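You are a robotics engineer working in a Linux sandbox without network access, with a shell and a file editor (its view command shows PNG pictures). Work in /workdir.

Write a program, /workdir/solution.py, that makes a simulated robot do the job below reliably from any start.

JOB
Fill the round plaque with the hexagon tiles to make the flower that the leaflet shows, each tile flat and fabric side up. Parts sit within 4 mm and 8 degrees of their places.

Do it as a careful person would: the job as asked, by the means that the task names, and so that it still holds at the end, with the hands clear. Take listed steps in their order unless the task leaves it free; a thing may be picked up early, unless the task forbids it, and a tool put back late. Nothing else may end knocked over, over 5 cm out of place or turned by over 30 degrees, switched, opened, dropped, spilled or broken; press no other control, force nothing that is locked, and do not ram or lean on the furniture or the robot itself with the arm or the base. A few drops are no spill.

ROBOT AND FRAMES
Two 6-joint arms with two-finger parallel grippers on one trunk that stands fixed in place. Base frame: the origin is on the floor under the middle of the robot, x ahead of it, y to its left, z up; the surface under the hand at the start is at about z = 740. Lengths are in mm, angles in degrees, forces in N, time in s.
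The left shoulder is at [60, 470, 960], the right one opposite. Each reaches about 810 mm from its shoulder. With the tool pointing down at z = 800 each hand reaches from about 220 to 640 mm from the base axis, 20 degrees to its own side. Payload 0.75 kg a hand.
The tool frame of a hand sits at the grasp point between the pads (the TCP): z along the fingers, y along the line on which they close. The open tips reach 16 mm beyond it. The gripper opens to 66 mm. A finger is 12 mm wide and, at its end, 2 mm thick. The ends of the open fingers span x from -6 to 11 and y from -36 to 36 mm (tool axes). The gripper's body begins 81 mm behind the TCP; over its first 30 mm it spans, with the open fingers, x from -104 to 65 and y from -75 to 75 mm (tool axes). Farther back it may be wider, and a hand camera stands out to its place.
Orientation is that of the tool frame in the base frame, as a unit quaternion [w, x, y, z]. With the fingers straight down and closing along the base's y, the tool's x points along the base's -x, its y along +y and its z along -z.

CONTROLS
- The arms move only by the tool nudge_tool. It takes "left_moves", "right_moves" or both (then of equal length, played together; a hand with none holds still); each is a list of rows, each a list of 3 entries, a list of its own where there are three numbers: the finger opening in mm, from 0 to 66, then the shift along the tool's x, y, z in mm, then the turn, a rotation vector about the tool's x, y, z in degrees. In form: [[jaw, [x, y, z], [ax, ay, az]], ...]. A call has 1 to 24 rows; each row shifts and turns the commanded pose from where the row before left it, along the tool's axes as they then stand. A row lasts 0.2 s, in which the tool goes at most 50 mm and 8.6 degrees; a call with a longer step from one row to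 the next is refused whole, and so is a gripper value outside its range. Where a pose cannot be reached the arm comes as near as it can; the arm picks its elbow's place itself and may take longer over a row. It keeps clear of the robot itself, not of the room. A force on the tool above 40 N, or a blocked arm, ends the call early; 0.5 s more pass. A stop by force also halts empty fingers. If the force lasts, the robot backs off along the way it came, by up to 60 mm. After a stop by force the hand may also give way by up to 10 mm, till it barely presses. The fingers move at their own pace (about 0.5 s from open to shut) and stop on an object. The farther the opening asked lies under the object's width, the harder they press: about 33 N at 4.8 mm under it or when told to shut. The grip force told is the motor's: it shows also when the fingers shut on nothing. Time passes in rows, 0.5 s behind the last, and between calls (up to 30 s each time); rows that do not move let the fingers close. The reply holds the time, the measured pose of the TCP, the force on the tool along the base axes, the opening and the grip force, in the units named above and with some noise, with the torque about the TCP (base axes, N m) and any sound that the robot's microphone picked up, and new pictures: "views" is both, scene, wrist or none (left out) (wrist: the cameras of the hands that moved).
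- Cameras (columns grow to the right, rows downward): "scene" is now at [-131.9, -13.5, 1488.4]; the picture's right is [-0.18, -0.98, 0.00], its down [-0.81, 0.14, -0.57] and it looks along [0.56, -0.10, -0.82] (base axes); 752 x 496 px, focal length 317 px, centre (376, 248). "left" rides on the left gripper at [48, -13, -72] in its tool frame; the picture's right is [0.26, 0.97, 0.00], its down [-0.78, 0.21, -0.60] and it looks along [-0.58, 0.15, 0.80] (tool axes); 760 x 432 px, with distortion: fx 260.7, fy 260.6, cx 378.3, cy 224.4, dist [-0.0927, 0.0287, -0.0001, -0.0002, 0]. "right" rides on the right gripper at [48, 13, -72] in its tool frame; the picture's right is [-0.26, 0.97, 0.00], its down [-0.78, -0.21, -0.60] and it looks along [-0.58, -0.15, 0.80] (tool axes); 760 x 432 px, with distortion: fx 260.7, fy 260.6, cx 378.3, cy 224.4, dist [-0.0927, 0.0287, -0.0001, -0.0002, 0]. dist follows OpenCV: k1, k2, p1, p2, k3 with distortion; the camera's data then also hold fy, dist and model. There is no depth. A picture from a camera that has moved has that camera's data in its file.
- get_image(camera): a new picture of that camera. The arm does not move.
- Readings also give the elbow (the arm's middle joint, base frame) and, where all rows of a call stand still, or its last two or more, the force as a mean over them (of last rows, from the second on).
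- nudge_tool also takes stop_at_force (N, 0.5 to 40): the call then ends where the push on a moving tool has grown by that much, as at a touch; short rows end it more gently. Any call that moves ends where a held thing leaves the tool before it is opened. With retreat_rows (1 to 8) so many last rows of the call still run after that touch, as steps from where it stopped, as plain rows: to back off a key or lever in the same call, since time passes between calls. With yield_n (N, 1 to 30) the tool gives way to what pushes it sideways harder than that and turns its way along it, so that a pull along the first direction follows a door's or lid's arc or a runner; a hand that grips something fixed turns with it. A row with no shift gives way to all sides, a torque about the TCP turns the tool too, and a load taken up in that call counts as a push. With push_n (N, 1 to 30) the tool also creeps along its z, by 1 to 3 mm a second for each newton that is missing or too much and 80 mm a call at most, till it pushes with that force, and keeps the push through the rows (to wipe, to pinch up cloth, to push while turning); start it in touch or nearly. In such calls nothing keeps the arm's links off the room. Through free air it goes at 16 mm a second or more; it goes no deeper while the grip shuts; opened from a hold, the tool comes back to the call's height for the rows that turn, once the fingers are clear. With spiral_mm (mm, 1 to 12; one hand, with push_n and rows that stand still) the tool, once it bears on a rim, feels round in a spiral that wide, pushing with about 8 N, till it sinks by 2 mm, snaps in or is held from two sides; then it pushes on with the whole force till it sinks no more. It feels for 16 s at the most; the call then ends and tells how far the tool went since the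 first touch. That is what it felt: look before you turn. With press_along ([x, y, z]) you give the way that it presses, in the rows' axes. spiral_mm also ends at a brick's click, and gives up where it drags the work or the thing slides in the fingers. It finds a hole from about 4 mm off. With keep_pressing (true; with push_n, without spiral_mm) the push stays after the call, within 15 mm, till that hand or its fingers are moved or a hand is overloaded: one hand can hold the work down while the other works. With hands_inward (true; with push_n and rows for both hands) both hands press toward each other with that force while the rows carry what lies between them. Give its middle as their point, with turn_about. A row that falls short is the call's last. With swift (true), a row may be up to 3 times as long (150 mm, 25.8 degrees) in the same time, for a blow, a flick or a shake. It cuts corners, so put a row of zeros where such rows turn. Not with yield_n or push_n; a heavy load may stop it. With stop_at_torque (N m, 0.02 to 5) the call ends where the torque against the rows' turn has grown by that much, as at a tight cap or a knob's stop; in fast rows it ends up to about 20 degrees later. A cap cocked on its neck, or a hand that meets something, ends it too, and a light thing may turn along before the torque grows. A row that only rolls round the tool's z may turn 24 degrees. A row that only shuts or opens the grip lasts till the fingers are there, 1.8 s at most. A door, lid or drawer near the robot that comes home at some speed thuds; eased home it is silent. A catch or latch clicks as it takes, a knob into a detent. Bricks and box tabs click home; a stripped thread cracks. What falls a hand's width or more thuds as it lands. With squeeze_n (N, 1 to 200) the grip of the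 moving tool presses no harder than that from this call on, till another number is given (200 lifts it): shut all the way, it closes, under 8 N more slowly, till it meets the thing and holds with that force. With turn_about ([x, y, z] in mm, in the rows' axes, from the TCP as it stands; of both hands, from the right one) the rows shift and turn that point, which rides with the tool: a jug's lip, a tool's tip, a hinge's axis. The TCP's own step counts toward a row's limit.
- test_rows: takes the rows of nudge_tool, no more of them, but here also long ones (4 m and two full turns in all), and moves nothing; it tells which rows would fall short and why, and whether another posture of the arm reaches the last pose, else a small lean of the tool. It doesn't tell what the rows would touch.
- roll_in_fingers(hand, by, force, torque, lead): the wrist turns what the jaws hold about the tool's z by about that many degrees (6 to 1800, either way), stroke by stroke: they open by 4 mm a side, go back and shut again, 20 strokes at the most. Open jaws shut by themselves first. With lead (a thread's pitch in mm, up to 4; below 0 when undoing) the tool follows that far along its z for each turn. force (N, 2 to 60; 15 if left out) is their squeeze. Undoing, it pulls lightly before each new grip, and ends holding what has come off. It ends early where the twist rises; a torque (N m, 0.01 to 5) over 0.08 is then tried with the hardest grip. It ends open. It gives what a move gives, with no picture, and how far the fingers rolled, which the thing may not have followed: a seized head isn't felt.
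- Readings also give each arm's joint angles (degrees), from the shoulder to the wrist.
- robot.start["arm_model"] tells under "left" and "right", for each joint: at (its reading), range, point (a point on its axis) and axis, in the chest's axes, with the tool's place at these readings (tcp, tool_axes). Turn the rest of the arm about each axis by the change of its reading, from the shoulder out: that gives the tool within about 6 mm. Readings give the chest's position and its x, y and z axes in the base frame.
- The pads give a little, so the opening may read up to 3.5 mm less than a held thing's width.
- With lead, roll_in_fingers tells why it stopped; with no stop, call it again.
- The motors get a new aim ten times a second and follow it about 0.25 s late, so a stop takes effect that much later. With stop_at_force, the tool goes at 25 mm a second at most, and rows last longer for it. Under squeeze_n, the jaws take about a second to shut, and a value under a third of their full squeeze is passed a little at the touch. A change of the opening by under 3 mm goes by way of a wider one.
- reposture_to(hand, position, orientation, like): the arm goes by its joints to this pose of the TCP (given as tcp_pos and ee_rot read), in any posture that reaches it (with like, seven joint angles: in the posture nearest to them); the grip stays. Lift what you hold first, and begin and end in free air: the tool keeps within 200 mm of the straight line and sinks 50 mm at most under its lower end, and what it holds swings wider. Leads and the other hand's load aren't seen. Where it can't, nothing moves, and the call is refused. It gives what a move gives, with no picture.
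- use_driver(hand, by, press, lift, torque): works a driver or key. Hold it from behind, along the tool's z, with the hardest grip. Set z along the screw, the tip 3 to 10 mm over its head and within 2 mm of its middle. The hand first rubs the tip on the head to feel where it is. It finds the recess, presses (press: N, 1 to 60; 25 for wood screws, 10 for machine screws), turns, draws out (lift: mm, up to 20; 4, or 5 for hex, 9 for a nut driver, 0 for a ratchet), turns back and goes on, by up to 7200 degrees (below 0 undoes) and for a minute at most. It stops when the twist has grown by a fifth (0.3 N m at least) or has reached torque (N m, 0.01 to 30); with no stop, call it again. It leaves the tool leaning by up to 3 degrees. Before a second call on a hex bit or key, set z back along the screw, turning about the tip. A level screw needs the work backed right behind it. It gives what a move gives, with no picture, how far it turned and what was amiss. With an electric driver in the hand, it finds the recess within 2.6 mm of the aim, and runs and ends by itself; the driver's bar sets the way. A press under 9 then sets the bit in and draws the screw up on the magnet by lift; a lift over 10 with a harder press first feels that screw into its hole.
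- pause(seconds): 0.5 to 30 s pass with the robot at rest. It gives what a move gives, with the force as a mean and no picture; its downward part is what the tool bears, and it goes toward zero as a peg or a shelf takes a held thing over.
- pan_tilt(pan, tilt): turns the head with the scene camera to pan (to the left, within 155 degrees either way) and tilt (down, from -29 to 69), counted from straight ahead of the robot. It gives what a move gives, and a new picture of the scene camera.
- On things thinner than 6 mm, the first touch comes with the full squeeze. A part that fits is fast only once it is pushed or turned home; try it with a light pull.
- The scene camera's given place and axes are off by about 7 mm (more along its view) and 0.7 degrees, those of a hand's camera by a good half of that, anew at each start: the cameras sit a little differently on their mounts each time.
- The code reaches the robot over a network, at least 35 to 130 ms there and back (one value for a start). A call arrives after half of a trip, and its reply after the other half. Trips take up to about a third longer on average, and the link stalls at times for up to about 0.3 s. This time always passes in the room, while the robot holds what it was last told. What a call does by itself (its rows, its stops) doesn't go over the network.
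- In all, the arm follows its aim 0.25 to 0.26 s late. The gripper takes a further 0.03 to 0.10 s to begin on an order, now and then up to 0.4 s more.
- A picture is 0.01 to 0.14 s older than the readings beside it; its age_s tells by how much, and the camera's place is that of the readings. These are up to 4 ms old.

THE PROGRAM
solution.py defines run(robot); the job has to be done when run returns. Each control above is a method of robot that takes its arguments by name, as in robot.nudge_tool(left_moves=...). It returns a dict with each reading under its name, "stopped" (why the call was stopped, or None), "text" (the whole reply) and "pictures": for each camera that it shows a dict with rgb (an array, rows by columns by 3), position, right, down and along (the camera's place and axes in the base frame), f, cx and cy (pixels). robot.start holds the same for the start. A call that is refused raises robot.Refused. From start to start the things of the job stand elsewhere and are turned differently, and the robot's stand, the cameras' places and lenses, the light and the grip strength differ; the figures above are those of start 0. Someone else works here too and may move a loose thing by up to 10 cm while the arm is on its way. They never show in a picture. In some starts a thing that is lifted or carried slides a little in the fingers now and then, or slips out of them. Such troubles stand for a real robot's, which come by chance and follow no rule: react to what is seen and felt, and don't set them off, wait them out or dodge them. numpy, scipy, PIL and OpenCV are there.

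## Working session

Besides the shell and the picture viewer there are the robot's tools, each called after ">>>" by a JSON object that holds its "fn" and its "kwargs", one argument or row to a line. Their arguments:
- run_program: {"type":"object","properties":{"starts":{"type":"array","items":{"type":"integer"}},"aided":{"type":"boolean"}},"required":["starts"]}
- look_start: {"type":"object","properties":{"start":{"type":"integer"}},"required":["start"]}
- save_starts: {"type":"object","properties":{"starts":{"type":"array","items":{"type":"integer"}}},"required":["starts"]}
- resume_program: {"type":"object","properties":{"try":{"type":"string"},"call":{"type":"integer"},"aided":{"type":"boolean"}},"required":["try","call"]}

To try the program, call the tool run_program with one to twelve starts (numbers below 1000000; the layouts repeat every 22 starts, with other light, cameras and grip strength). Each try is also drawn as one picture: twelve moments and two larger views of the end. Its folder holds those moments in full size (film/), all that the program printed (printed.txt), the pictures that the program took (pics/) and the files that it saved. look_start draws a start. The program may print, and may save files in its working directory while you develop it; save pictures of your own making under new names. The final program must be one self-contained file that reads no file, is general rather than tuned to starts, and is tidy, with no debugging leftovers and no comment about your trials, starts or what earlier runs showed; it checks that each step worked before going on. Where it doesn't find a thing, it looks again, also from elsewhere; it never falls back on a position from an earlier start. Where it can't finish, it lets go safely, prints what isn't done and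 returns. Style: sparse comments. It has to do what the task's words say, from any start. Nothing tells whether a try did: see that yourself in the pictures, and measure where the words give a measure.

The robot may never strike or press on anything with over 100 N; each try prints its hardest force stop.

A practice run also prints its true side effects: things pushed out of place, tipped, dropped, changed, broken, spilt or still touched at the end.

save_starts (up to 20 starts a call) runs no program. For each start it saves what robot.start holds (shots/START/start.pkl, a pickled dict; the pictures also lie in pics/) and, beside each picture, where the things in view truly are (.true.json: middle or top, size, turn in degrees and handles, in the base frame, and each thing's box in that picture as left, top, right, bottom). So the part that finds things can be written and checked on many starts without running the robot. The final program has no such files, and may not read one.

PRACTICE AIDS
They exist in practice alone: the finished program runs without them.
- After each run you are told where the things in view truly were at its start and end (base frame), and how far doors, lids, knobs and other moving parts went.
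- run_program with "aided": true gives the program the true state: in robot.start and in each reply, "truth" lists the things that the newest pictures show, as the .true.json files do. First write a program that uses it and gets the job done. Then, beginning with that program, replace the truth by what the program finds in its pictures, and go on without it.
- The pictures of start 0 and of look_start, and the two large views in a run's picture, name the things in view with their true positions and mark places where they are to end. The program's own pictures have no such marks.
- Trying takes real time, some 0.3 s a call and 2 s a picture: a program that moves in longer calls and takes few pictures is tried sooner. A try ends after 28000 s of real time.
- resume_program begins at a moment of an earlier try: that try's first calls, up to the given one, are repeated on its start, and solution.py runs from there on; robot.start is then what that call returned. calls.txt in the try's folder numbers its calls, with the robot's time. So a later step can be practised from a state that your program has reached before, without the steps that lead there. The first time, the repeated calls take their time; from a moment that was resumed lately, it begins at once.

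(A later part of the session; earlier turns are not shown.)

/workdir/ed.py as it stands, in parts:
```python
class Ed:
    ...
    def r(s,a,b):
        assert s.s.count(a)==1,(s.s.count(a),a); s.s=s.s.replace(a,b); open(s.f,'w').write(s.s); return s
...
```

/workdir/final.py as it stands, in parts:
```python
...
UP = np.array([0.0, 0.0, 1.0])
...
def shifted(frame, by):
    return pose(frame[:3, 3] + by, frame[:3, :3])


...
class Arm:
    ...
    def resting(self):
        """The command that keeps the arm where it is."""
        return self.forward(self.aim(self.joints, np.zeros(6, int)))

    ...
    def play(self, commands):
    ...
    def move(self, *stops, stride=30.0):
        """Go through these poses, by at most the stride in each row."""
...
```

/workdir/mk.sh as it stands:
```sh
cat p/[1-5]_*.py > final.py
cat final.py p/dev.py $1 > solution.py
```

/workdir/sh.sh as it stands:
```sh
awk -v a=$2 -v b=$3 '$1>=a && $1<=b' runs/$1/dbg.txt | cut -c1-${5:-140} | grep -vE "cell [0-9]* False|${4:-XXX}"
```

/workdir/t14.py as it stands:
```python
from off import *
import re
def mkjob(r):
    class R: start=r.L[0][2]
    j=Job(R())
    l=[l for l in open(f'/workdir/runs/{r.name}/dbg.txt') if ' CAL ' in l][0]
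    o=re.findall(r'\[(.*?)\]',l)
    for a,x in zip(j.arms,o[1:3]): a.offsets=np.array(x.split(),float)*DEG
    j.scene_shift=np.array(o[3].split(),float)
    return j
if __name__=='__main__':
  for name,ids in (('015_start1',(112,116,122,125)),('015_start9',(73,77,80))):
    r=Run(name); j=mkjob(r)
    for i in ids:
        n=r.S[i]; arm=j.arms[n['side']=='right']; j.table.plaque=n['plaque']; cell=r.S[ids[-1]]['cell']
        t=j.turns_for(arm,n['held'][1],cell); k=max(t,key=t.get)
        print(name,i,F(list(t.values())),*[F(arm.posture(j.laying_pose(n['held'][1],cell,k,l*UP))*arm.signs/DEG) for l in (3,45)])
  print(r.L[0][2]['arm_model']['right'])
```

```bash
cd /workdir && sed -n 331,620p p/5_job.py; cat p/dev.py
```

```text
                self.release(arm, min(arm.opening + 14, OPEN))
                self.table.loose.append(tile)
                return tile
        raise Setback("there is no bare place for a tile")

    def move_aside(self, tile, keep_off):
        arm = self.nearest(tile.frame)[0]
        self.pick(arm, tile, None, 0)
        self.set_down(arm, arm, keep_off=keep_off)

    def release(self, arm, opening):
        arm.held = None
        arm.set_jaw(opening)
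        arm.move(raised(arm.tool, min(arm.tool[2, 3] + 35, TRAVEL_Z)), stride=12)

    def lay(self, arm, cell):
        table = self.table
        inner = None not in BEYOND[cell]
        brink = 2 * HALF if any(other in table.laid for other in BEYOND[cell]) else RECESS

        def tool(shift, lift):
            return self.laying_pose(arm.held.frame, cell, turn, shift + lift * UP)

        def lowest(turn):
            """How near the floor the tile can get before the fingers meet the rim or a neighbour."""
            return next((lift for lift in np.arange(3, 13, 0.5)
                         if table.room(self.laying_pose(arm.held.frame, cell, turn, lift * UP), EASED) > 0.7), 13)

        def measure():
            view = self.check_held(arm)
            table.find_plaque(view)
            if length(to_twist(inverse(gripped) @ arm.held.frame)[3:]) > 12 * DEG:
                raise Setback("the tile has turned in the fingers")
            return view

        gripped = arm.held.frame
        turns = self.turns_for(arm, gripped, cell)
        turn = max(turns, key=lambda turn: min(turns[turn], 4) + (inner or lowest(turn) <= 5))
        arm.travel(tool(0, 40))
        view = measure()
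        for other in BEYOND[cell]:
            if other in table.laid:
                table.check_cell(view, other)
        for attempt in range(6):
            low = lowest(turn)
            packs = inner or low <= 5
            entry = table.entry(cell, 2.5 if packs else 0.8) + 0.8 * (attempt > 1) * toward(2.1 * attempt)
            arm.move(tool(entry, brink + 4), stride=6)
            measure()
            arm.settle(tool(entry, brink + 2.5), 0.6, 1.5)
            arm.move(tool(entry, low), stride=3)
            measure()
            lift = (inverse(table.seat(cell)) @ arm.tool @ arm.held.frame)[2, 3]
            if lift < (RECESS - 2 if packs and not inner else 2 * HALF - 4.5):
                break
        else:
            raise Setback(f"the {arm.held.colour} tile does not go in")
        if not packs:
            arm.settle(tool(entry, low), 0.7, 2.0)
        elif RADII[cell]:
            arm.move(tool(unit(CELLS[cell] * [1, 1, 0]) * (2.2 if inner else 1.4), low), stride=1.5)
        self.release(arm, EASED)
        self.confirm(arm, cell)

    def confirm(self, arm, cell):
        view = arm.look()
        self.table.laid.pop(cell, None)
        self.table.find_plaque(view)
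        if not self.table.check_cell(view, cell):
            raise Setback(f"a {CELL_COLOURS[cell]} tile does not sit flat in its place")

    def deliver(self, tile, cell):
        """Bring a tile to its cell, by way of bare places where one grip or one arm cannot do it."""
        if self.table.on_plaque(tile):
            view = self.hover(self.nearest(tile.frame)[0], tile.frame[:3, 3], 828, 0)
            self.table.find_plaque(view)
            if self.table.check_cell(view, cell):
                return
        for far in (680, 720, 720, 720):
            nearest = self.nearest(tile.frame)
            taker = min(self.takers(cell), key=nearest.index)
            arm = taker if taker.reach(tile.frame[:3, 3]) < far else nearest[0]
            self.pick(arm, tile, cell)
            if arm.held.colour == "card":
                arm = self.turn_over(arm)
            if arm.held.colour != CELL_COLOURS[cell]:
                self.set_down(arm, arm)
                return
            if self.laying_leeway(arm, cell, arm.held.frame) > 0.8:
                self.lay(arm, cell)
                return
            tile = self.set_down(arm, taker, cell)
        raise Setback(f"no good grip on the {tile.colour} tile")

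    def shove(self, edge, way, distance, depth):
        """Push an upper edge along with shut fingers that reach so deep below it, all in the plaque's frame."""
        table, options = self.table, []
        for arm in self.arms:
            for aside in range(15, 80, 10):
                heading = arm.bearing(carry(table.plaque, edge)) + aside * DEG * arm.inward - yaw_of(table.plaque)
                tool = tool_at((0, 0, 0), heading)
                points = carry(tool, finger_points(0, np.arange(0, 20, 0.5)))
                points = points[points[:, 2] < depth]
                front = points[points @ way > (points @ way).max() - 0.5].mean(0)
                touch = shifted(tool, edge - front * [1, 1, 0] - depth * UP)
                path = [shifted(touch, by * way + lift * UP)
                        for by, lift in ((-6, 40), (-6, 0), (distance, 0), (distance - 4, 0))]
                if arm.leeway(*(table.plaque @ stop for stop in path)) > 1:
                    cost = arm.parked - toward(heading) @ way + 4 * max(2 - table.room(table.plaque @ path[1], 0), 0)
                    options.append((cost, arm, path))
        if not options:
            raise Setback("what is to be pushed is out of reach")
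        _, arm, (above, start, end, back) = min(options, key=lambda option: option[0])
        self.use(arm)
        arm.travel(table.plaque @ above)
        table.find_plaque(arm.look())
        arm.set_jaw(0.0)
        arm.move(table.plaque @ shifted(above, -10 * UP), table.plaque @ shifted(start, 2 * UP), stride=8)
        arm.settle(table.plaque @ start, 1.5, 1.0)
        arm.move(table.plaque @ end, stride=3)
        arm.move(table.plaque @ back, table.plaque @ shifted(back, 40 * UP), stride=10)
        arm.set_jaw(OPEN)
        return arm

    def snug(self, cell):
        """Push a tile outward into its place."""
        way, seat = unit(CELLS[cell] * [1, 1, 0]), self.table.laid[cell][:3, 3]
        edge = seat - way * min(APOTHEM / across(way), CORNER - 1) + (HALF - 2) * UP
        self.confirm(self.shove(edge, way, RADII[cell] - seat @ way + 2, 7.0), cell)

    # ------------------------------------------------------------ the plaque

    def least_leeway(self):
        return min((max(self.laying_leeway(arm, cell) for arm in self.arms) for cell in self.table.open_cells()),
                   default=np.inf)

    def crowding(self, plaque):
        return [tile for tile in self.table.loose
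                if apart(tile.frame, plaque) < min(PLAQUE_RADIUS + 42, apart(tile.frame, self.table.plaque))]

    def best_pull(self):
        """The least pull that brings all open cells well within reach: (corner cell to grip at, distance)."""
        table, options = self.table, []
        plaque = table.plaque
        for corner in range(6):
            way = plaque[:3, :3] @ SIDES[corner] * [1, 1, 0]
            if way[0] > -0.5 or (corner in table.laid and BEYOND[corner][corner - 3] in table.laid):
                continue
            for distance in range(6, 130, 2):
                table.plaque = goal = shifted(plaque, distance * way)
                leeway = self.least_leeway()
                table.plaque = plaque
                cost = distance + 10 * len(self.crowding(goal)) + 6 * max(9 - leeway, 0) + 1000 * (leeway < 2.5)
                options.append((cost + 200 * (length(self.pulled + distance * way) > MAX_PULL), corner, distance))
                if leeway > 9:
                    break
        if not options:
            raise Setback("a cell is out of reach")
        return min(options)[1:]

    def bring_near(self):
        """Slide the plaque nearer by its rim."""
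        table = self.table
        corner, distance = self.best_pull()
        way = table.plaque[:3, :3] @ SIDES[corner] * [1, 1, 0]
        track = [shifted(table.plaque, part * distance * way) for part in (0.5, 1)]
        for tile in self.crowding(track[-1]):
            self.move_aside(tile, track)
        width = PLAQUE_RADIUS - 2 * PITCH + (APOTHEM if corner in table.laid else -WALL)
        opening = min(width + 18, OPEN)

        def grip(arm):
            return table.plaque @ tool_at((PLAQUE_RADIUS - width / 2) * SIDES[corner] - 6 * UP,
                                          (30 + 60 * corner - 90 * arm.inward) * DEG)

        arms = [arm for arm in self.nearest(shifted(table.plaque, PLAQUE_RADIUS * way))
                if arm.leeway(*(shifted(grip(arm), by) for by in (0, 50 * UP, (distance + 20) * way))) > 3]
        if not arms:
            raise Setback("the plaque is out of reach")
        arm = max(arms, key=lambda arm: min(table.room(grip(arm), opening), 1))
        self.use(arm)
        arm.jaw = opening
        arm.travel(shifted(grip(arm), 50 * UP))
        expected = table.plaque
        table.find_plaque(arm.look())
        if apart(table.plaque, expected) > 15:
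            raise Setback("the plaque is not where it was")
        arm.move(shifted(grip(arm), 30 * UP), shifted(grip(arm), 2 * UP), stride=8)
        arm.settle(grip(arm), 1.5, 0.8)
        arm.set_jaw(width - 8)
        start, before, lead = arm.tool, table.plaque, 0.0
        for _ in range(3):
            rest = distance - (arm.tool[:3, 3] - start[:3, 3]) @ way
            if rest > 1.5:
                lead = min(lead + rest, distance + 20)
                arm.move(shifted(start, lead * way), stride=4)
        self.release(arm, opening)
        self.track_plaque(arm, before, distance * way)

    def track_plaque(self, arm, before, shift):
        self.table.plaque = shifted(before, shift)
        self.table.find_plaque(self.hover(arm, self.table.plaque[:3, 3], 850))
        self.pulled += (self.table.plaque[:3, 3] - before[:3, 3]) * [1, 1, 0]

    def put_back(self):
        """Push the plaque back toward where it stood, if it was pulled far."""
        for _ in range(5):
            if length(self.pulled) < MAX_PULL + 3:
                return
            before, distance = self.table.plaque, min(length(self.pulled), 45)
            way = -unit(self.pulled @ before[:3, :3] * [1, 1, 0])
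            arm = self.shove(-PLAQUE_RADIUS * way, way, distance, 13.0)
            self.track_plaque(arm, before, -distance * unit(self.pulled))
        raise Setback("the plaque does not go back")

    # ------------------------------------------------------------ the course of the work

    def lay_next(self):
        table = self.table
        for cell in table.jutting():
            self.snug(cell)
        if self.least_leeway() < (1.7 if self.pulled.any() or table.laid else 6):
            self.bring_near()
        if table.open_cells():
            self.deliver(*self.next_task(CELL_COLOURS[table.open_cells()[0]]))

    def let_go(self):
        for arm in self.arms:
            if arm.held or not arm.parked and arm.command is not None:
                arm.set_jaw(arm.jaw)
                if arm.held and arm.opening > SHUT + 2:
                    self.set_down(arm, arm)
                else:
                    self.release(arm, min(arm.jaw + 16, OPEN))

    def persist(self, step):
        """Do a step. After a setback let go, look at everything afresh and try it again."""
        for count in range(10):
            self.setbacks = count
            try:
                if count and self.table.plaque is not None:
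                    self.let_go()
                    self.table.survey(self.scene())
                    self.inspect()
                return step()
            except Setback as setback:
                print(f"Looking again: {setback}.")
        raise Setback("too many setbacks in a row")

    def work(self):
        self.persist(self.calibrate)
        for _ in range(2 * len(CELLS)):
            self.persist(self.lay_next)
            if not self.table.open_cells():
                self.persist(self.put_back)
                self.persist(self.inspect)
            if not self.table.open_cells():
                break

    def withdraw(self):
        """Put down what is still held, if need be right beneath the hand, and take the hands clear."""
        for count in range(4):
            try:
                for arm in self.arms:
                    if arm.held and count > 1:
                        arm.lower()
                        self.release(arm, OPEN)
                self.let_go()
                return self.use(None)
            except Setback as setback:
                print(f"The hands are not clear: {setback}.")


def run(robot):
    job = Job(robot)
    try:
        job.work()
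    except Setback as setback:
        print(f"Giving up: {setback}.")
    job.withdraw()
    if job.table.open_cells():
        print("Not done. Tiles not laid:", ", ".join(CELL_COLOURS[cell] for cell in job.table.open_cells()))
    for cell, seat in job.table.laid.items():
        if apart(seat, pose(CELLS[cell])) > 4:
            print(f"Not done. A {CELL_COLOURS[cell]} tile seems to lie over 4 mm from its place.")


import pickle as _pk, time as _tm
np.set_printoptions(precision=2,suppress=True,linewidth=220)
_LOG=[]
_DBG=open('dbg.txt','w')
def dbg(*a): print(len(_LOG)-1,*[round(float(x),2) if isinstance(x,(float,np.floating)) else x for x in a],file=_DBG,flush=True)
def tw(T): return to_twist(T)/[1,1,1,DEG,DEG,DEG]
class _Log:
    def __init__(s,robot):
        s.r=robot; s.start=robot.start; s.Refused=robot.Refused; s.add('start',{},robot.start)
    def add(s,n,k,r):
        _LOG.append((n,k,r if isinstance(r,str) else dict(r,pictures={c:dict(p,rgb=cv2.imencode('.png',p['rgb'],[cv2.IMWRITE_PNG_COMPRESSION,1])[1] if n=='start' else None) for c,p in r.get('pictures',{}).items()})))
    def __getattr__(s,n):
        def f(**k):
            try: r=getattr(s.r,n)(**k)
            except s.Refused as e:
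                s.add(n,k,str(e)); dbg('REFUSED',n,e); raise
            s.add(n,k,r); return r
        return f
def F(v,n=1): return '['+' '.join(f'{x:.{n}f}' for x in np.ravel(v))+']'
def P(T): return F(T[:3,3])+f' y{wrap(yaw_of(T),60*DEG)/DEG:.1f} t{tilt_of(T)/DEG:.1f}'
def _hook(cls,name,before=None,after=None):
    old=getattr(cls,name) if cls else globals()[name]
    def new(*a,**k):
        if before: before(*a,**k)
        try: r=old(*a,**k)
        except Setback as e:
            if not hasattr(e,'seen'): e.seen=1; dbg('SETBACK',name,e,_FIT[0] and f'{_FIT[0].hits:.0f} {_FIT[0].share:.2f}')
            raise
        if after: after(r,*a,**k)
        return r
    if cls: setattr(cls,name,new)
    else: globals()[name]=new
_FIT=[None]
def _q(): return f'h{_FIT[0].hits:.0f} s{_FIT[0].share:.2f}'
_hook(None,'fit',None,lambda r,*a,**k:_FIT.__setitem__(0,r))
for _n in ('move','step'): _hook(Arm,_n,None,lambda r,s,*a,n=_n,**k:dbg('    ',s.side[0],n,_LOG[-1][2].get('time_s'),F(carry(a[-1],FINGERTIP)),'err',F(carry(s.tool,FINGERTIP)-carry(a[-1],FINGERTIP)),'F',_LOG[-1][2].get(s.side+'_wrist_force'),s.opening))
_hook(Arm,'sweep',None,lambda r,s,q:dbg('    ',s.side[0],'sweep',F(q*s.signs/DEG,0),'err',F((s.joints-q)*s.signs/DEG)))
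for _n in ('look','set_jaw'): _hook(Arm,_n)
_hook(None,'locate',None,lambda r,v,t,h,w=None:dbg('   locate' if w is None else '   LOC2',t.colour,P(r.frame),f'h{r.hits:.0f} s{r.share:.2f}'))
_hook(Table,'survey',None,lambda r,s,v:dbg('SURVEY',len(s.loose),*[t.colour[0]+F(t.frame[:2,3],0) for t in s.loose]))
_hook(Table,'find_plaque',None,lambda r,s,v:dbg('  plaque',P(s.plaque),_q(),*[('off '+P(pose(-CELLS[_CELL[0]])@inverse(s.plaque)@a.tool@a.held.frame)) for a in _JOB[0].arms if a.held]))
def _cc(r,s,v,c):
    f=_FITS[0]
    if f.hits>8: dbg('   cell',c,bool(r),P(pose(-CELLS[c])@inverse(s.plaque)@f.frame),f'h{f.hits:.0f} s{f.share:.2f} d{length(v.eye-f.frame[:3,3]):.0f}')
_FITS=[]
_hook(None,'fit',None,lambda r,*a,**k:_FITS.append(r))
_hook(Table,'check_cell',lambda *a:_FITS.clear(),_cc)
_JOB=[None];_CELL=[0]
_hook(Job,'calibrate',lambda s:_JOB.__setitem__(0,s),lambda r,s:dbg('CAL',P(s.table.plaque),*[F(a.offsets/DEG) for a in s.arms],F(s.scene_shift)))
_hook(Job,'pick',lambda s,a,t,c,*m:dbg('PICK',a.side,t.colour,P(t.frame),c))
_hook(Job,'follow',None,lambda r,s,t,f:dbg('  follow',P(t.frame),f'h{f.hits:.0f} s{f.share:.2f}'))
_hook(Job,'check_held',None,lambda r,s,a,*b:dbg('  held',F(tw(tool_at((0,0,0),0.,35)@a.held.frame@pose(axes=about_z(-(yaw_of(tool_at((0,0,0),0.,35)@a.held.frame)/60/DEG).round()*60*DEG)))),_q(),a.opening))
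_hook(Job,'lay',lambda s,a,c:(_CELL.__setitem__(0,c),dbg('LAY',a.side,c,CELL_COLOURS[c])),lambda r,s,a,c:dbg('LAID',c,P(pose(-CELLS[c])@s.table.laid[c]),_q()))
_hook(Job,'set_down',None,lambda r,s,a,*b,**k:dbg('SETDOWN',a.side,P(r.frame)))
_hook(Job,'best_pull',None,lambda r,*a:dbg('PULL',r))
for _n in ('deliver','bring_near','next_task'): _hook(Job,_n)
_hook(Job,'turn_over',lambda s,a:dbg('TURN',a.side),lambda r,s,a:dbg('TURNED',r.held.colour))
_hook(Job,'move_aside',lambda s,t,k:dbg('ASIDE',t.colour,P(t.frame)))
for _n in ('inspect','let_go','snug','put_back'): _hook(Job,_n,lambda s,*a,n=_n:dbg(n.upper(),*a),lambda r,s,*a,n=_n:dbg(n.upper(),'done',s.table.open_cells(),F(s.pulled)))
_hook(None,'least_squares',None,lambda r,*a,**k:dbg('CALRES',abs(r.fun).max(),len(r.fun)//6-2))
import copy as _cp
_SNAP={}
def _snap(v,a):
    t=_JOB[0].table
    _SNAP[len(_LOG)-1]=dict(side=a.side,frame=v.frame,cast=a.cast,tool=a.tool,opening=a.opening,plaque=t.plaque,laid=dict(t.laid),loose=[(x.colour,x.frame) for x in t.loose],held=a.held and (a.held.colour,a.held.frame.copy()),cell=_CELL[0],by=[f.name for f in __import__('traceback').extract_stack() if f.name not in('new','_snap')][-4:])
_hook(Arm,'look',None,_snap)
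_run=run
def run(robot):
    try: _run(_Log(robot))
    except Exception as e:
        raise RuntimeError(repr(e)+' '.join(f'{f.name}:{f.lineno}' for f in __import__('traceback').extract_tb(e.__traceback__) if f.name!='new')) from None
    finally: _pk.dump(_LOG,open('log.pkl','wb')); _pk.dump(_SNAP,open('snap.pkl','wb'))
```

```bash
cd /workdir && sh sh.sh 027_start129 296 345 "xxxx" 170
```

```text
296      l move 472.5 [408.1 396.3 825.0] err [1.5 -1.1 2.1] F [4.9, -0.1, -2.4] 66.0
297    locate red [443.0 258.0 758.4] y16.3 t0.1 h40 s0.77
297    locate blue [471.0 382.6 757.5] y-29.7 t24.5 h41 s0.79
298      l move 476.0 [471.0 380.8 788.4] err [0.3 -0.8 0.2] F [-3.1, 0.3, 3.4] 66.0
299    LOC2 blue [470.9 382.9 756.9] y-30.0 t24.3 h39 s0.84
299   follow [470.9 382.9 756.9] y-30.0 t24.3 h39 s0.84
300      l move 479.0 [470.9 381.1 754.8] err [1.7 0.5 0.4] F [-3.5, 0.5, 2.5] 66.0
301   follow [470.8 382.8 756.7] y29.6 t24.4 h41 s0.85
302      l step 480.7 [470.7 380.9 752.6] err [2.1 1.0 2.3] F [-11.5, 1.8, 13.1] 65.0
303      l step 481.5 [470.7 380.9 752.6] err [2.0 1.0 2.2] F [-3.6, 1.4, 13.4] 65.0
304      l step 482.3 [470.7 380.9 752.6] err [1.8 0.9 2.2] F [-3.6, 1.5, 10.7] 64.9
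305      l step 483.1 [470.7 380.9 752.6] err [1.8 0.9 2.2] F [-1.9, 1.0, 12.2] 65.0
306      l step 483.9 [470.7 380.9 752.6] err [1.8 0.8 2.2] F [-1.8, 2.0, 11.9] 65.0
307      l step 484.8 [470.7 380.9 752.6] err [1.9 0.9 2.1] F [-2.8, 2.4, 14.5] 65.0
309      l move 487.8 [472.1 382.1 813.4] err [-1.3 2.1 -0.4] F [3.1, 0.7, -3.9] 49.5
310   held [0.0 0.1 4.9 -0.3 1.6 28.4] h27 s0.70 49.5
311      l move 493.4 [516.0 324.0 804.4] err [-4.2 0.4 -5.6] F [-3.5, 1.2, 2.2] 49.5
312   held [-0.0 0.0 5.3 0.6 2.3 29.5] h31 s0.79 49.5
313      l move 495.9 [516.0 324.0 760.4] err [-0.9 0.4 -2.6] F [-5.0, 0.5, 2.6] 49.5
314      l move 497.3 [516.0 324.0 747.4] err [1.1 0.4 5.3] F [-11.0, 3.1, 18.8] 49.3
315 SETBACK set_jaw stopped in row 2 (left hand): the force on the tool passed its limit at 40 N (the readings are from after the stop) 31 0.79
315 LET_GO
318      l move 501.9 [517.9 323.8 786.8] err [-3.4 0.7 -2.5] F [4.4, -1.5, -3.5] 65.9
318 LET_GO done [6, 7, 8, 10, 11, 12, 13, 14, 15, 16, 17, 18] [-7.4 -6.3 0.0]
319      l move 505.6 [431.9 638.2 977.1] err [-2.3 1.1 0.8] F [4.8, 3.0, -1.3] 65.9
321 SURVEY 12 y[594 -243] p[456 -237] p[372 -225] r[615 363] r[441 252] p[363 258] r[357 36] b[612 -432] b[561 195] b[651 219] b[513 318] b[675 -246]
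321 INSPECT
323      l move 514.0 [501.1 -21.0 850.0] err [-3.4 -2.2 -5.0] F [-6.5, 7.0, 0.1] 65.9
324   plaque [537.3 -61.1 775.0] y-0.7 t0.2 h178 s0.84
324    cell 0 True [-1.1 0.3 0.8] y-0.4 t0.9 h25 s0.91 d200
324    cell 1 True [-0.2 0.0 -1.7] y0.6 t5.3 h27 s0.84 d179
324    cell 2 True [-0.5 0.2 -1.1] y-0.1 t0.6 h34 s0.71 d178
324    cell 3 True [1.0 -0.7 -1.1] y0.3 t0.9 h36 s0.85 d202
324    cell 5 True [1.6 -0.4 -2.1] y0.6 t1.1 h20 s0.71 d225
324    cell 9 True [-0.9 -0.1 -3.4] y0.3 t2.0 h30 s0.71 d187
325      l move 519.5 [431.9 638.2 977.1] err [1.1 -3.5 -0.9] F [5.3, 1.9, -0.7] 65.9
327      r move 525.3 [514.5 -80.6 850.0] err [0.0 0.3 -0.9] F [0.6, 0.1, 1.8] 65.5
328   plaque [537.5 -61.6 775.0] y-0.5 t0.2 h207 s0.88
328    cell 0 True [-1.0 -0.4 0.6] y1.3 t2.3 h27 s0.83 d201
328    cell 1 True [0.1 -0.6 -0.2] y-0.4 t1.0 h28 s0.83 d202
328    cell 2 True [-0.1 0.4 -0.3] y-0.1 t0.2 h37 s0.89 d189
328    cell 3 True [1.4 0.0 0.0] y0.5 t1.5 h40 s0.83 d173
328    cell 4 True [-0.1 -0.1 -0.8] y-0.2 t0.4 h37 s0.75 d174
328 INSPECT done [6, 7, 8, 10, 11, 12, 13, 14, 15, 16, 17, 18] [-7.4 -6.3 0.0]
328 PICK left blue [513.0 318.0 762.0] y0.0 t0.0 7
329      r move 530.3 [431.9 -638.2 977.1] err [1.0 -0.1 1.4] F [2.7, -2.4, 0.6] 65.5
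331      l move 534.5 [451.4 338.7 825.0] err [2.6 -1.1 -1.0] F [1.1, 0.3, 0.8] 65.9
332    locate red [443.3 258.3 759.3] y16.2 t0.1 h45 s0.86
332    locate blue [517.1 324.8 760.1] y21.9 t0.1 h39 s0.74
332    locate red [621.5 367.9 757.8] y-16.7 t0.1 h24 s0.75
333      l move 537.2 [517.1 324.8 796.1] err [-2.5 0.6 -4.8] F [-2.7, 0.4, 2.1] 65.9
334    LOC2 blue [517.7 324.5 759.1] y22.4 t0.1 h43 s0.82
334   follow [517.7 324.5 759.1] y22.4 t0.1 h43 s0.82
335      l move 540.0 [517.7 324.5 762.1] err [1.1 0.4 -1.3] F [-2.9, 0.6, 2.4] 58.1
336   follow [517.4 324.7 759.5] y22.3 t0.3 h43 s0.90
337      l step 541.7 [517.4 324.7 760.5] err [-0.3 -1.2 -0.5] F [5.3, 0.1, -3.5] 58.1
339      l move 544.5 [517.0 324.2 811.5] err [2.9 0.1 1.1] F [-0.8, -1.0, -3.8] 42.8
340   held [-0.3 0.0 -0.5 -0.0 -0.7 0.5] h24 s0.76 42.8
340 LAY left 7 blue
341      l move 549.0 [577.3 5.2 816.5] err [-1.1 -0.0 -4.0] F [-8.4, 7.2, 1.0] 42.8
342   held [-0.4 0.1 -0.3 0.2 -0.9 0.4] h27 s0.86 42.8
342   plaque [537.1 -60.9 775.0] y-0.7 t0.3 h148 s0.88 off [-0.7 -1.1 36.6] y-0.1 t0.7
342    cell 1 True [-0.4 -0.1 -1.1] y0.6 t0.5 h22 s0.86 d147
342    cell 0 True [-0.6 -0.2 0.2] y0.3 t0.2 h23 s0.82 d146
343      l move 551.4 [575.8 3.8 797.9] err [-0.1 0.9 -5.3] F [1.6, -1.6, 2.4] 42.8
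344   held [-0.4 0.0 -0.5 0.1 -1.1 0.5] h28 s0.87 42.8
344   plaque [537.2 -60.8 775.4] y-0.7 t0.4 h118 s0.84 off [-1.6 -1.2 15.9] y0.1 t0.3
345      l step 553.1 [575.9 4.0 796.8] err [-0.0 -0.0 0.2] F [2.0, -2.4, -3.7] 42.8
```

View /workdir/start0/pics/000_scene.png

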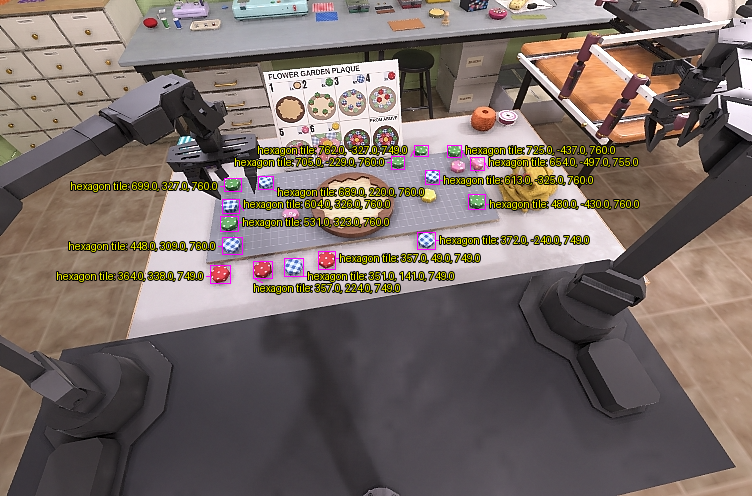

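```bash
cd /workdir && sh sh.sh 027_start126 322 336 "locate|cell" 170; echo; sh sh.sh 027_start126 534 560 "locate| cell [0-9] " 170; echo; sh sh.sh 027_start127 303 316 "locate|cell" 170
```

```text
323      r move 485.4 [374.3 32.1 782.1] err [-1.6 -3.6 -5.3] F [-1.7, -3.6, 2.0] 66.0
324    LOC2 blue [373.7 31.4 747.9] y-26.1 t0.1 h41 s0.80
324   follow [373.7 31.4 747.9] y-26.1 t0.1 h41 s0.80
325      r move 488.1 [373.7 31.4 750.9] err [0.9 0.2 -1.0] F [-3.2, -4.1, 2.3] 57.9
326   follow [373.5 31.2 748.0] y-26.4 t0.2 h40 s0.83
327      r step 489.8 [373.5 31.2 749.0] err [0.4 0.6 0.2] F [4.4, 5.2, -4.4] 57.9
329      r move 493.2 [373.8 31.3 811.6] err [0.3 0.8 1.0] F [-0.2, 1.1, -3.2] 42.5
330   held [-0.3 -0.1 -1.1 -0.7 0.4 -0.1] h23 s0.73 42.5
330 LAY right 11 blue
331      r move 497.2 [584.9 -158.9 817.0] err [-0.4 -0.4 -3.1] F [-0.6, 0.1, 1.3] 42.5
332   held [-0.4 -0.1 -4.7 -1.0 0.9 -0.1] h27 s0.84 42.5
332   plaque [545.6 -92.0 775.1] y-0.0 t0.3 h160 s0.84 off [-0.4 -0.1 33.3] y-0.1 t0.9
333      r move 499.2 [583.6 -157.4 802.5] err [0.0 0.3 -2.2] F [0.8, 0.3, 1.8] 42.5
334   held [-0.1 -0.2 -3.8 -0.4 -16.0 -1.4] h23 s0.73 42.5
334   plaque [545.8 -92.1 775.1] y0.1 t0.3 h151 s0.84 off [-1.5 2.5 20.5] y-1.7 t16.7
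334 SETBACK lay the tile has turned in the fingers 151 0.84
334 LET_GO
336      r move 505.5 [624.0 -360.0 813.0] err [-1.8 -2.0 0.2] F [0.7, 0.5, 2.2] 42.5

534   held [-0.2 -0.0 0.1 -0.1 -0.2 0.0] h26 s0.83 42.9
534 LAY right 16 pink
535      r move 821.3 [505.6 -114.2 815.9] err [-5.9 1.1 -3.2] F [-3.6, -3.0, 1.3] 42.9
536   held [-0.2 -0.0 -0.1 0.1 -0.4 -0.2] h30 s0.94 42.9
536   plaque [544.8 -92.5 775.0] y0.1 t0.1 h161 s0.81 off [-6.1 1.9 36.7] y0.1 t1.1
536    cell 13 True [0.5 -0.7 -0.3] y0.5 t0.6 h27 s0.88 d151
537      r move 823.6 [505.5 -115.0 798.1] err [-0.7 -0.5 -0.8] F [0.1, 0.5, 1.7] 42.9
538   held [-0.2 0.0 -0.1 -0.1 -0.1 0.0] h27 s0.84 42.9
538   plaque [544.8 -92.7 775.3] y0.0 t0.1 h156 s0.84 off [-1.2 -0.6 20.8] y0.0 t0.4
539      r step 825.2 [505.5 -115.2 796.9] err [-0.7 0.5 -0.2] F [0.4, -0.7, 2.5] 42.9
540      r step 826.0 [505.5 -115.2 796.9] err [-0.4 0.2 -0.3] F [-3.7, -2.5, 1.2] 42.9
541      r move 827.6 [505.5 -115.2 786.4] err [0.4 0.4 1.1] F [-2.1, -1.6, 1.8] 42.9
542   held [-0.2 -0.0 -0.2 -0.1 0.1 -0.0] h28 s0.87 42.9
542   plaque [545.0 -92.6 775.3] y-0.0 t0.1 h141 s0.84 off [-0.0 0.0 11.1] y-0.0 t0.4
543      r move 829.6 [504.2 -116.0 786.4] err [0.7 -0.0 1.5] F [4.9, 3.4, -2.6] 42.9
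545      r move 832.1 [504.6 -116.0 821.6] err [-0.2 1.0 1.1] F [0.8, 0.2, -3.8] 52.2
546   plaque [544.8 -92.5 774.9] y0.0 t0.1 h206 s0.81
546 SETBACK lay a pink tile does not sit flat in its place 22 0.45
546 LET_GO
548      r move 835.3 [504.7 -114.5 823.7] err [0.0 0.0 0.0] F [1.2, 1.1, -1.5] 65.8
548 LET_GO done [15, 16, 17, 18] [0.0 0.0 0.0]
549      r move 839.3 [431.9 -638.2 977.1] err [-1.0 0.9 1.9] F [2.8, -1.8, -0.1] 65.8
551 SURVEY 4 y[459 -507] p[774 -393] p[666 276] p[810 441]
551 INSPECT
553      l move 847.7 [490.9 -29.9 850.0] err [-4.1 -0.7 -0.9] F [-7.5, 6.2, 0.2] 65.7
554   plaque [544.5 -91.7 775.3] y0.1 t0.4 h185 s0.78
554    cell 12 True [1.0 0.2 -0.7] y-0.7 t1.5 h37 s0.88 d202
554    cell 16 True [0.5 -3.1 -4.1] y-0.1 t0.3 h25 s0.77 d204
555      l move 853.2 [431.9 638.2 977.1] err [-3.5 -0.9 4.1] F [4.2, 3.3, -0.3] 65.7
557      r move 858.6 [520.8 -110.2 850.0] err [-2.0 2.7 -0.5] F [-1.3, -1.6, 0.7] 65.8
558   plaque [544.6 -91.8 775.1] y0.2 t0.3 h248 s0.78
558    cell 10 True [-0.4 -0.9 -1.7] y0.2 t0.3 h29 s0.91 d185
558    cell 12 True [0.9 0.8 -0.8] y-0.2 t0.9 h33 s0.69 d195
558    cell 13 True [0.5 -1.3 0.3] y-0.2 t1.3 h33 s0.79 d185
558    cell 14 True [-0.8 0.7 1.0] y-0.0 t2.6 h26 s0.77 d178
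558    cell 16 True [0.5 -0.4 -0.0] y-0.2 t1.1 h31 s0.64 d179
558 INSPECT done [15, 17, 18] [0.0 0.0 0.0]
558 PICK left pink [666.0 276.0 762.0] y0.0 t0.0 15
559      r move 863.7 [431.9 -638.2 977.1] err [-1.8 0.5 2.7] F [3.9, -3.2, -0.3] 65.8

303   held [-0.1 -0.2 -1.8 0.3 -0.7 -0.0] h26 s0.78 42.7
303   plaque [524.1 -12.9 775.7] y-0.2 t0.3 h120 s0.85 off [-2.2 -0.9 40.2] y-0.1 t0.7
304      l move 456.8 [448.8 -12.5 800.2] err [-0.2 1.5 -0.4] F [-3.4, 3.7, 1.5] 42.7
305   held [-0.2 -0.3 -1.9 0.3 -0.7 -0.3] h24 s0.78 42.7
305   plaque [524.2 -12.9 775.8] y-0.1 t0.4 h104 s0.89 off [2.3 1.5 21.3] y-0.4 t0.4
306      l step 458.4 [449.1 -12.6 799.1] err [-1.0 0.4 -1.0] F [-3.7, 6.2, 1.7] 42.7
307      l step 459.1 [449.1 -12.6 799.1] err [-1.0 0.2 -1.2] F [-4.7, 4.0, 0.8] 42.7
308      l step 459.9 [449.1 -12.6 799.1] err [0.2 0.6 -0.8] F [0.8, -0.6, -2.8] 42.7
309      l step 460.7 [449.1 -12.6 799.1] err [0.2 -0.7 0.6] F [4.8, -5.0, -2.8] 42.7
310      l step 461.4 [449.1 -12.6 799.1] err [-0.8 1.4 -1.4] F [1.1, 0.2, -0.4] 42.7
311      l step 462.2 [449.1 -12.6 799.1] err [-0.7 0.2 -1.1] F [-4.7, 3.9, 1.6] 42.7
312      l move 464.2 [449.1 -12.7 781.6] err [0.5 0.9 -0.2] F [-4.4, 4.2, 1.6] 42.7
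313   held [-0.2 0.2 -0.7 2.7 -13.4 2.7] h28 s0.86 42.7
313   plaque [524.1 -12.5 776.2] y-0.0 t0.5 h82 s0.90 off [3.8 0.7 3.9] y3.3 t12.7
313 SETBACK lay the tile has turned in the fingers 82 0.90
313 LET_GO
315      l move 470.5 [324.0 36.0 810.9] err [0.3 -1.2 1.3] F [1.2, -0.5, 2.0] 42.7
316   held [0.0 0.3 -0.6 9.3 -5.8 -0.6] h16 s0.49 42.7
```

```bash
cd /workdir && cat ed.py && python - <<'E'
from ed import Ed
Ed('3_arm.py').r('''    def set_jaw(self, jaw):
        self.jaw = jaw
        self.play([self.resting()] * 3)
''','''    def rest(self):
        self.play([self.resting()] * 3)

    def set_jaw(self, jaw):
        self.jaw = jaw
        self.rest()
''')
Ed('5_job.py').r('''                arm.move(shifted(tool, 3 * UP), stride=4)
''','''                arm.move(shifted(tool, 3 * UP), stride=4)
                arm.rest()
''')
Ed('5_job.py').r('''                arm.set_jaw(arm.jaw)
''','''                arm.rest()
''')
E
sh mk.sh; grep -n "rest()" final.py; cat ks.sh; sh ks.sh "range(1,3)" "range(11,13)" | tail -8
```

```text
class Ed:
    def __init__(s,f): s.f='/workdir/p/'+f; s.s=open(s.f).read()
    def r(s,a,b):
        assert s.s.count(a)==1,(s.s.count(a),a); s.s=s.s.replace(a,b); open(s.f,'w').write(s.s); return s
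    def between(s,a,b,new):
        i=s.s.index(a); j=s.s.index(b,i) if b else len(s.s); s.s=s.s[:i]+new+s.s[j:]; open(s.f,'w').write(s.s); return s
728:        self.rest()
1268:                arm.rest()
1498:                arm.rest()
export OMP_NUM_THREADS=1 OPENBLAS_NUM_THREADS=1
timeout 570 python ksim.py 0 "$1" "range(20)" > tmp/k0.txt 2>&1 &
timeout 570 python ksim.py 0.5 "$2" "range(20)" > tmp/k1.txt 2>&1; wait
wc -l tmp/k[01].txt; for f in 0 1; do grep -vE "s +$| 1 the [a-z]* arm cannot reach deliver>pick>pick>settle" tmp/k$f.txt | sed 's/deliver>pick>//; s/ 19 picks//' | cut -c1-125 | head -20; done
  40 tmp/k1.txt
  80 total
1 0 ok 20 pull 20 6s HIT (-10.0, ['pick', 'move', 'pick'], '[752 -333 773]') 
1 11 ok 20 pull 16 6s   1 the left arm cannot reach deliver>lay>move>solve l[542 225] r541 c9
11 12 ok 27 pull 18 12s HIT (-7.6, ['pick', 'move', 'pick'], '[736 216 769]') 5 the green tile is out of reach pick>choose r[
12 3 FAIL 15 pull 20 3s   10 the green tile is out of reach pick>choose r[795 -352] r744 c5 the green tile is out of reach de
12 5 FAIL 16 pull 20 6s   10 the green tile is out of reach pick>choose l[780 263] r749 c1 the green tile is out of reach del
12 19 FAIL 5 pull 18 19s   1 the right arm cannot reach pick>move>solve r[733 -481] r673 c0
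```

```bash
cd /workdir && grep -E "FAIL|HIT" tmp/k[01].txt | cut -c1-400; cat ksim.py
```

```text
tmp/k0.txt:1 0 ok 19 picks 20 pull 20 6s HIT (-10.0, ['pick', 'move', 'pick'], '[752 -333 773]') 
tmp/k1.txt:11 12 ok 19 picks 27 pull 18 12s HIT (-7.6, ['pick', 'move', 'pick'], '[736 216 769]') 5 the green tile is out of reach deliver>pick>pick>choose r[800 -412] r742 c3 the green tile is out of reach deliver>pick>pick>choose l[755 209] r742 c3
tmp/k1.txt:12 3 FAIL 19 picks 15 pull 20 3s   10 the green tile is out of reach deliver>pick>pick>choose r[795 -352] r744 c5 the green tile is out of reach deliver>pick>pick>choose r[793 -344] r744 c5
tmp/k1.txt:12 5 FAIL 19 picks 16 pull 20 6s   10 the green tile is out of reach deliver>pick>pick>choose l[780 263] r749 c1 the green tile is out of reach deliver>pick>pick>choose l[775 269] r743 c1
tmp/k1.txt:12 19 FAIL 19 picks 5 pull 18 19s   1 the right arm cannot reach deliver>pick>pick>move>solve r[733 -481] r673 c0
# kinematic stand-in for the robot: perfect arms, truth-based vision
import off,sys,glob,traceback,io,contextlib,time
from t14 import *
rng=None
class W: tiles=[]; plaque=None; notes=[]
class V:
    def __init__(s,eye): s.eye=eye
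    def without(s,b): return None
def noisy(f,k=1): return f@from_twist(k*rng.normal(size=6)*[.3,.3,.5,.4*DEG,.4*DEG,.4*DEG])
def true_fit(view,colour,frame,*a,k=1):
    ts=[t for t in W.tiles if t.colour==colour and length(t.frame[:3,3]-frame[:3,3])<25]
    if not ts: return Fit(frame,0,0)
    return Fit(noisy(frame@squared(inverse(frame)@ts[0].frame),k),40,.85)
off.fit_tile=off.refit_tile=true_fit
off.locate=lambda v,s,h,w=None:true_fit(v,s.colour,s.frame)
class KTable(Table):
    def survey(s,v): s.plaque=W.plaque; s.loose=[Tile(t.colour,pose((*(t.frame[:2,3]+rng.normal(size=2)*5),762))) for t in W.tiles if not s.on_plaque(t)]
    def find_plaque(s,v): s.plaque=noisy(W.plaque,.3)
    def notice(s,v,m,r):
        seen=[Tile(t.colour,noisy(t.frame,2.5)) for t in W.tiles if apart(t.frame,pose(m))<r and not s.on_plaque(t) and t.frame[2,3]<780]
        s.loose=seen+[o for o in s.loose if not any(apart(o.frame,n.frame)<35 for n in seen)]; return seen
    def review(s,v):
        for c in range(19): s.check_cell(v,c)
class KArm(Arm):
    got=None
    def aim(s,j,w): return j
    def jaws(s):
        tip=carry(s.tool,FINGERTIP)
        if s.got and s.jaw>s.opening+2:
            if s.got[0] is not None:
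                t=s.got[0]; p=t.frame[:3,3]; t.frame=pose((*p[:2],776 if apart(t.frame,W.plaque)<110 else 760 if p[0]>400 else 749),about_z(yaw_of(t.frame)))
            s.got=None
        if s.got: return
        if s.jaw<s.opening-3 and s.jaw==SHUT:
            for t in W.tiles:
                if length(t.frame[:3,3]-tip)<20:
                    c=s.tool[:3,1]@t.frame[:3,:3]; a=wrap(np.arctan2(c[1],c[0])-90*DEG,60*DEG)
                    h=inverse(s.tool)@t.frame@pose(axes=about_z(a*(abs(a)<26*DEG))); h[1,3]=0
                    s.got=(t,h); s.opening=42.5 if abs(a)<26*DEG else 48.5; return
        elif 0<s.jaw<s.opening-3 and tip[2]<772 and apart(pose(tip),W.plaque)<130:
            s.got=(None,inverse(s.tool)@W.plaque); s.opening=s.jaw+6; return
        s.opening=s.jaw
    def put(s,j):
        s.joints=j; s.command=s.forward(j); T=s.tool
        if s.got and s.got[0] is None: f=T@s.got[1]; W.plaque=pose((*f[:2,3],775),about_z(yaw_of(f)))
        elif s.got: s.got[0].frame=T@s.got[1]
        if T[2,3]<800 and s.jaw>1:
            tb=W.tb; tb.plaque=W.plaque; tb.loose=[t for t in W.tiles if not(s.got and s.got[0] is t)]
            r=tb.room(T,s.opening)
            if r<-2.5 and not(s.got and s.got[0] is None): W.hit.append((round(float(r),1),[f.name for f in traceback.extract_stack()][-4:-2]+[f.name for f in traceback.extract_stack()][-5:-4],F(T[:3,3],0)))
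    def play(s,cmds):
        s.jaws()
        for c in cmds:
            o,s.offsets=s.offsets,np.zeros(6); j=s.posture(c); s.offsets=o
            j=min((j,wrap(j+[0,0,0,np.pi,-2*j[4],np.pi])),key=lambda q:abs(q-s.joints).sum())
            if abs(j).max()>175.5*DEG or j[1]>70.3*DEG or length(s.forward(j)[:3,3]-c[:3,3])>2 or abs(j-s.joints).max()>130*DEG: raise Setback('fell short '+F(j/DEG,0)+F(s.joints/DEG,0))
            s.put(j)
    def repose(s,j): s.put(j)
    def look(s): s.jaws(); return V((s.tool@s.mount)[:3,3])
class KJob(Job):
    def scene(s): s.use(None)
    def calibrate(s): s.table.survey(s.scene())
    def lay_next(s):
        try: Job.lay_next(s)
        except Setback as e:
            W.notes.append(str(e)+' '+'>'.join(f.name for f in traceback.extract_tb(e.__traceback__)[2:])+' '+W.last); raise
    def pick(s,a,t,c,*m): W.picks+=1; W.last=f'{a.side[0]}{F(t.frame[:2,3],0)} r{a.reach(t.frame[:3,3]):.0f} c{c}'; Job.pick(s,a,t,c,*m)
_C={}
def layout(n):
    if n not in _C:
        r=Run(sorted(glob.glob(f'runs/01[1-6]_start{n}'))[-1].split('/')[1]); j=mkjob(r)
        k=[i for i,l in enumerate(r.L) if l[0]=='pan_tilt'][1]; p=r.L[k][2]['pictures']['scene']; p=dict(p,rgb=img(p))
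        l=[l for l in open(f'runs/{r.name}/dbg.txt') if ' CAL ' in l][0]
        j.table.plaque=pose(np.array(re.findall(r'\[(.*?)\]',l)[0].split(),float))
        j.table.survey(View(p,pose(p['position']+j.scene_shift,np.c_[p['right'],p['down'],p['along']]),colour_cast(p['rgb'])))
        tr=json.load(open(f'shots/{n}/pics/000_scene.true.json'))['things']
        for t in j.table.loose:
            q=min(tr,key=lambda q:apart(pose(q['centre']),t.frame))
            t.frame=pose(q['centre'],about_z((q['yaw']+30)*DEG)) if apart(pose(q['centre']),t.frame)<25 else pose((*t.frame[:2,3],760),about_z(n*1.))
            if 751<t.frame[2,3]<758:
                p=t.frame[:3,3]; d=np.array([1,0,0] if p[0]>730 else [-1,0,0] if p[0]<405 else [0,np.sign(p[1]),0])
                t.frame=from_twist(np.r_[p,np.cross(UP,d)*16*DEG])@pose(axes=t.frame[:3,:3])
        _C[n]=(r.L[0][2],j.table)
    return _C[n]
def sim(n,seed,jitter):
    global rng; rng=np.random.default_rng(seed*100+n)
    st,tb=layout(n)
    class R: start=st
    j=KJob(R()); j.table=KTable(); j.table.plan,j.table.clutter,j.table.bare=tb.plan,tb.clutter,tb.bare
    W.tb=Table(); W.tb.plan,W.tb.clutter=tb.plan,tb.clutter+1000
    for a in j.arms: a.__class__=KArm; a.offsets=rng.normal(size=6)*[1.1,.2,.3,3,2,3]*DEG
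    W.plaque=tb.plaque@from_twist([*rng.normal(size=2)*3,0,0,0,rng.normal()*.5*DEG]); W.tiles=[Tile(t.colour,t.frame.copy()) for t in tb.loose]; W.notes=[]; W.hit=[]; W.picks=0; W.last=''
    for t in W.tiles:
        if jitter: t.frame=t.frame@pose(axes=about_z(rng.uniform(0,6)))
        if rng.random()<jitter:
            f=shifted(t.frame,rng.uniform(40,100)*toward(rng.uniform(0,7)))
            if apart(f,W.plaque)>160 and all(o is t or apart(o.frame,f)>56 for o in W.tiles) and min(a.reach(f[:3,3]) for a in j.arms)<750 and tb.clutter[tb.plan.index(f[:3,3])]>40: t.frame=pose((*f[:2,3],760 if 400<f[0,3]<740 else 749),about_z(yaw_of(f)))
    ok=True
    with contextlib.redirect_stdout(io.StringIO()):
        try: j.work()
        except Setback: ok=False
    return ok and not j.table.open_cells(),j
if __name__=='__main__':
    jitter=float(sys.argv[1])
    for seed in eval(sys.argv[2]):
        for n in eval(sys.argv[3]):
            t=time.time(); ok,j=sim(n,seed,jitter)
            print(seed,n,'ok' if ok else 'FAIL',len(W.tiles),'picks',W.picks,'pull',round(length(j.pulled)),f'{time.time()-t:.0f}s','HIT' if W.hit else '',min(W.hit,default=''),len(W.notes) or '',*W.notes[:1],*W.notes[1:][-1:],flush=True)
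```

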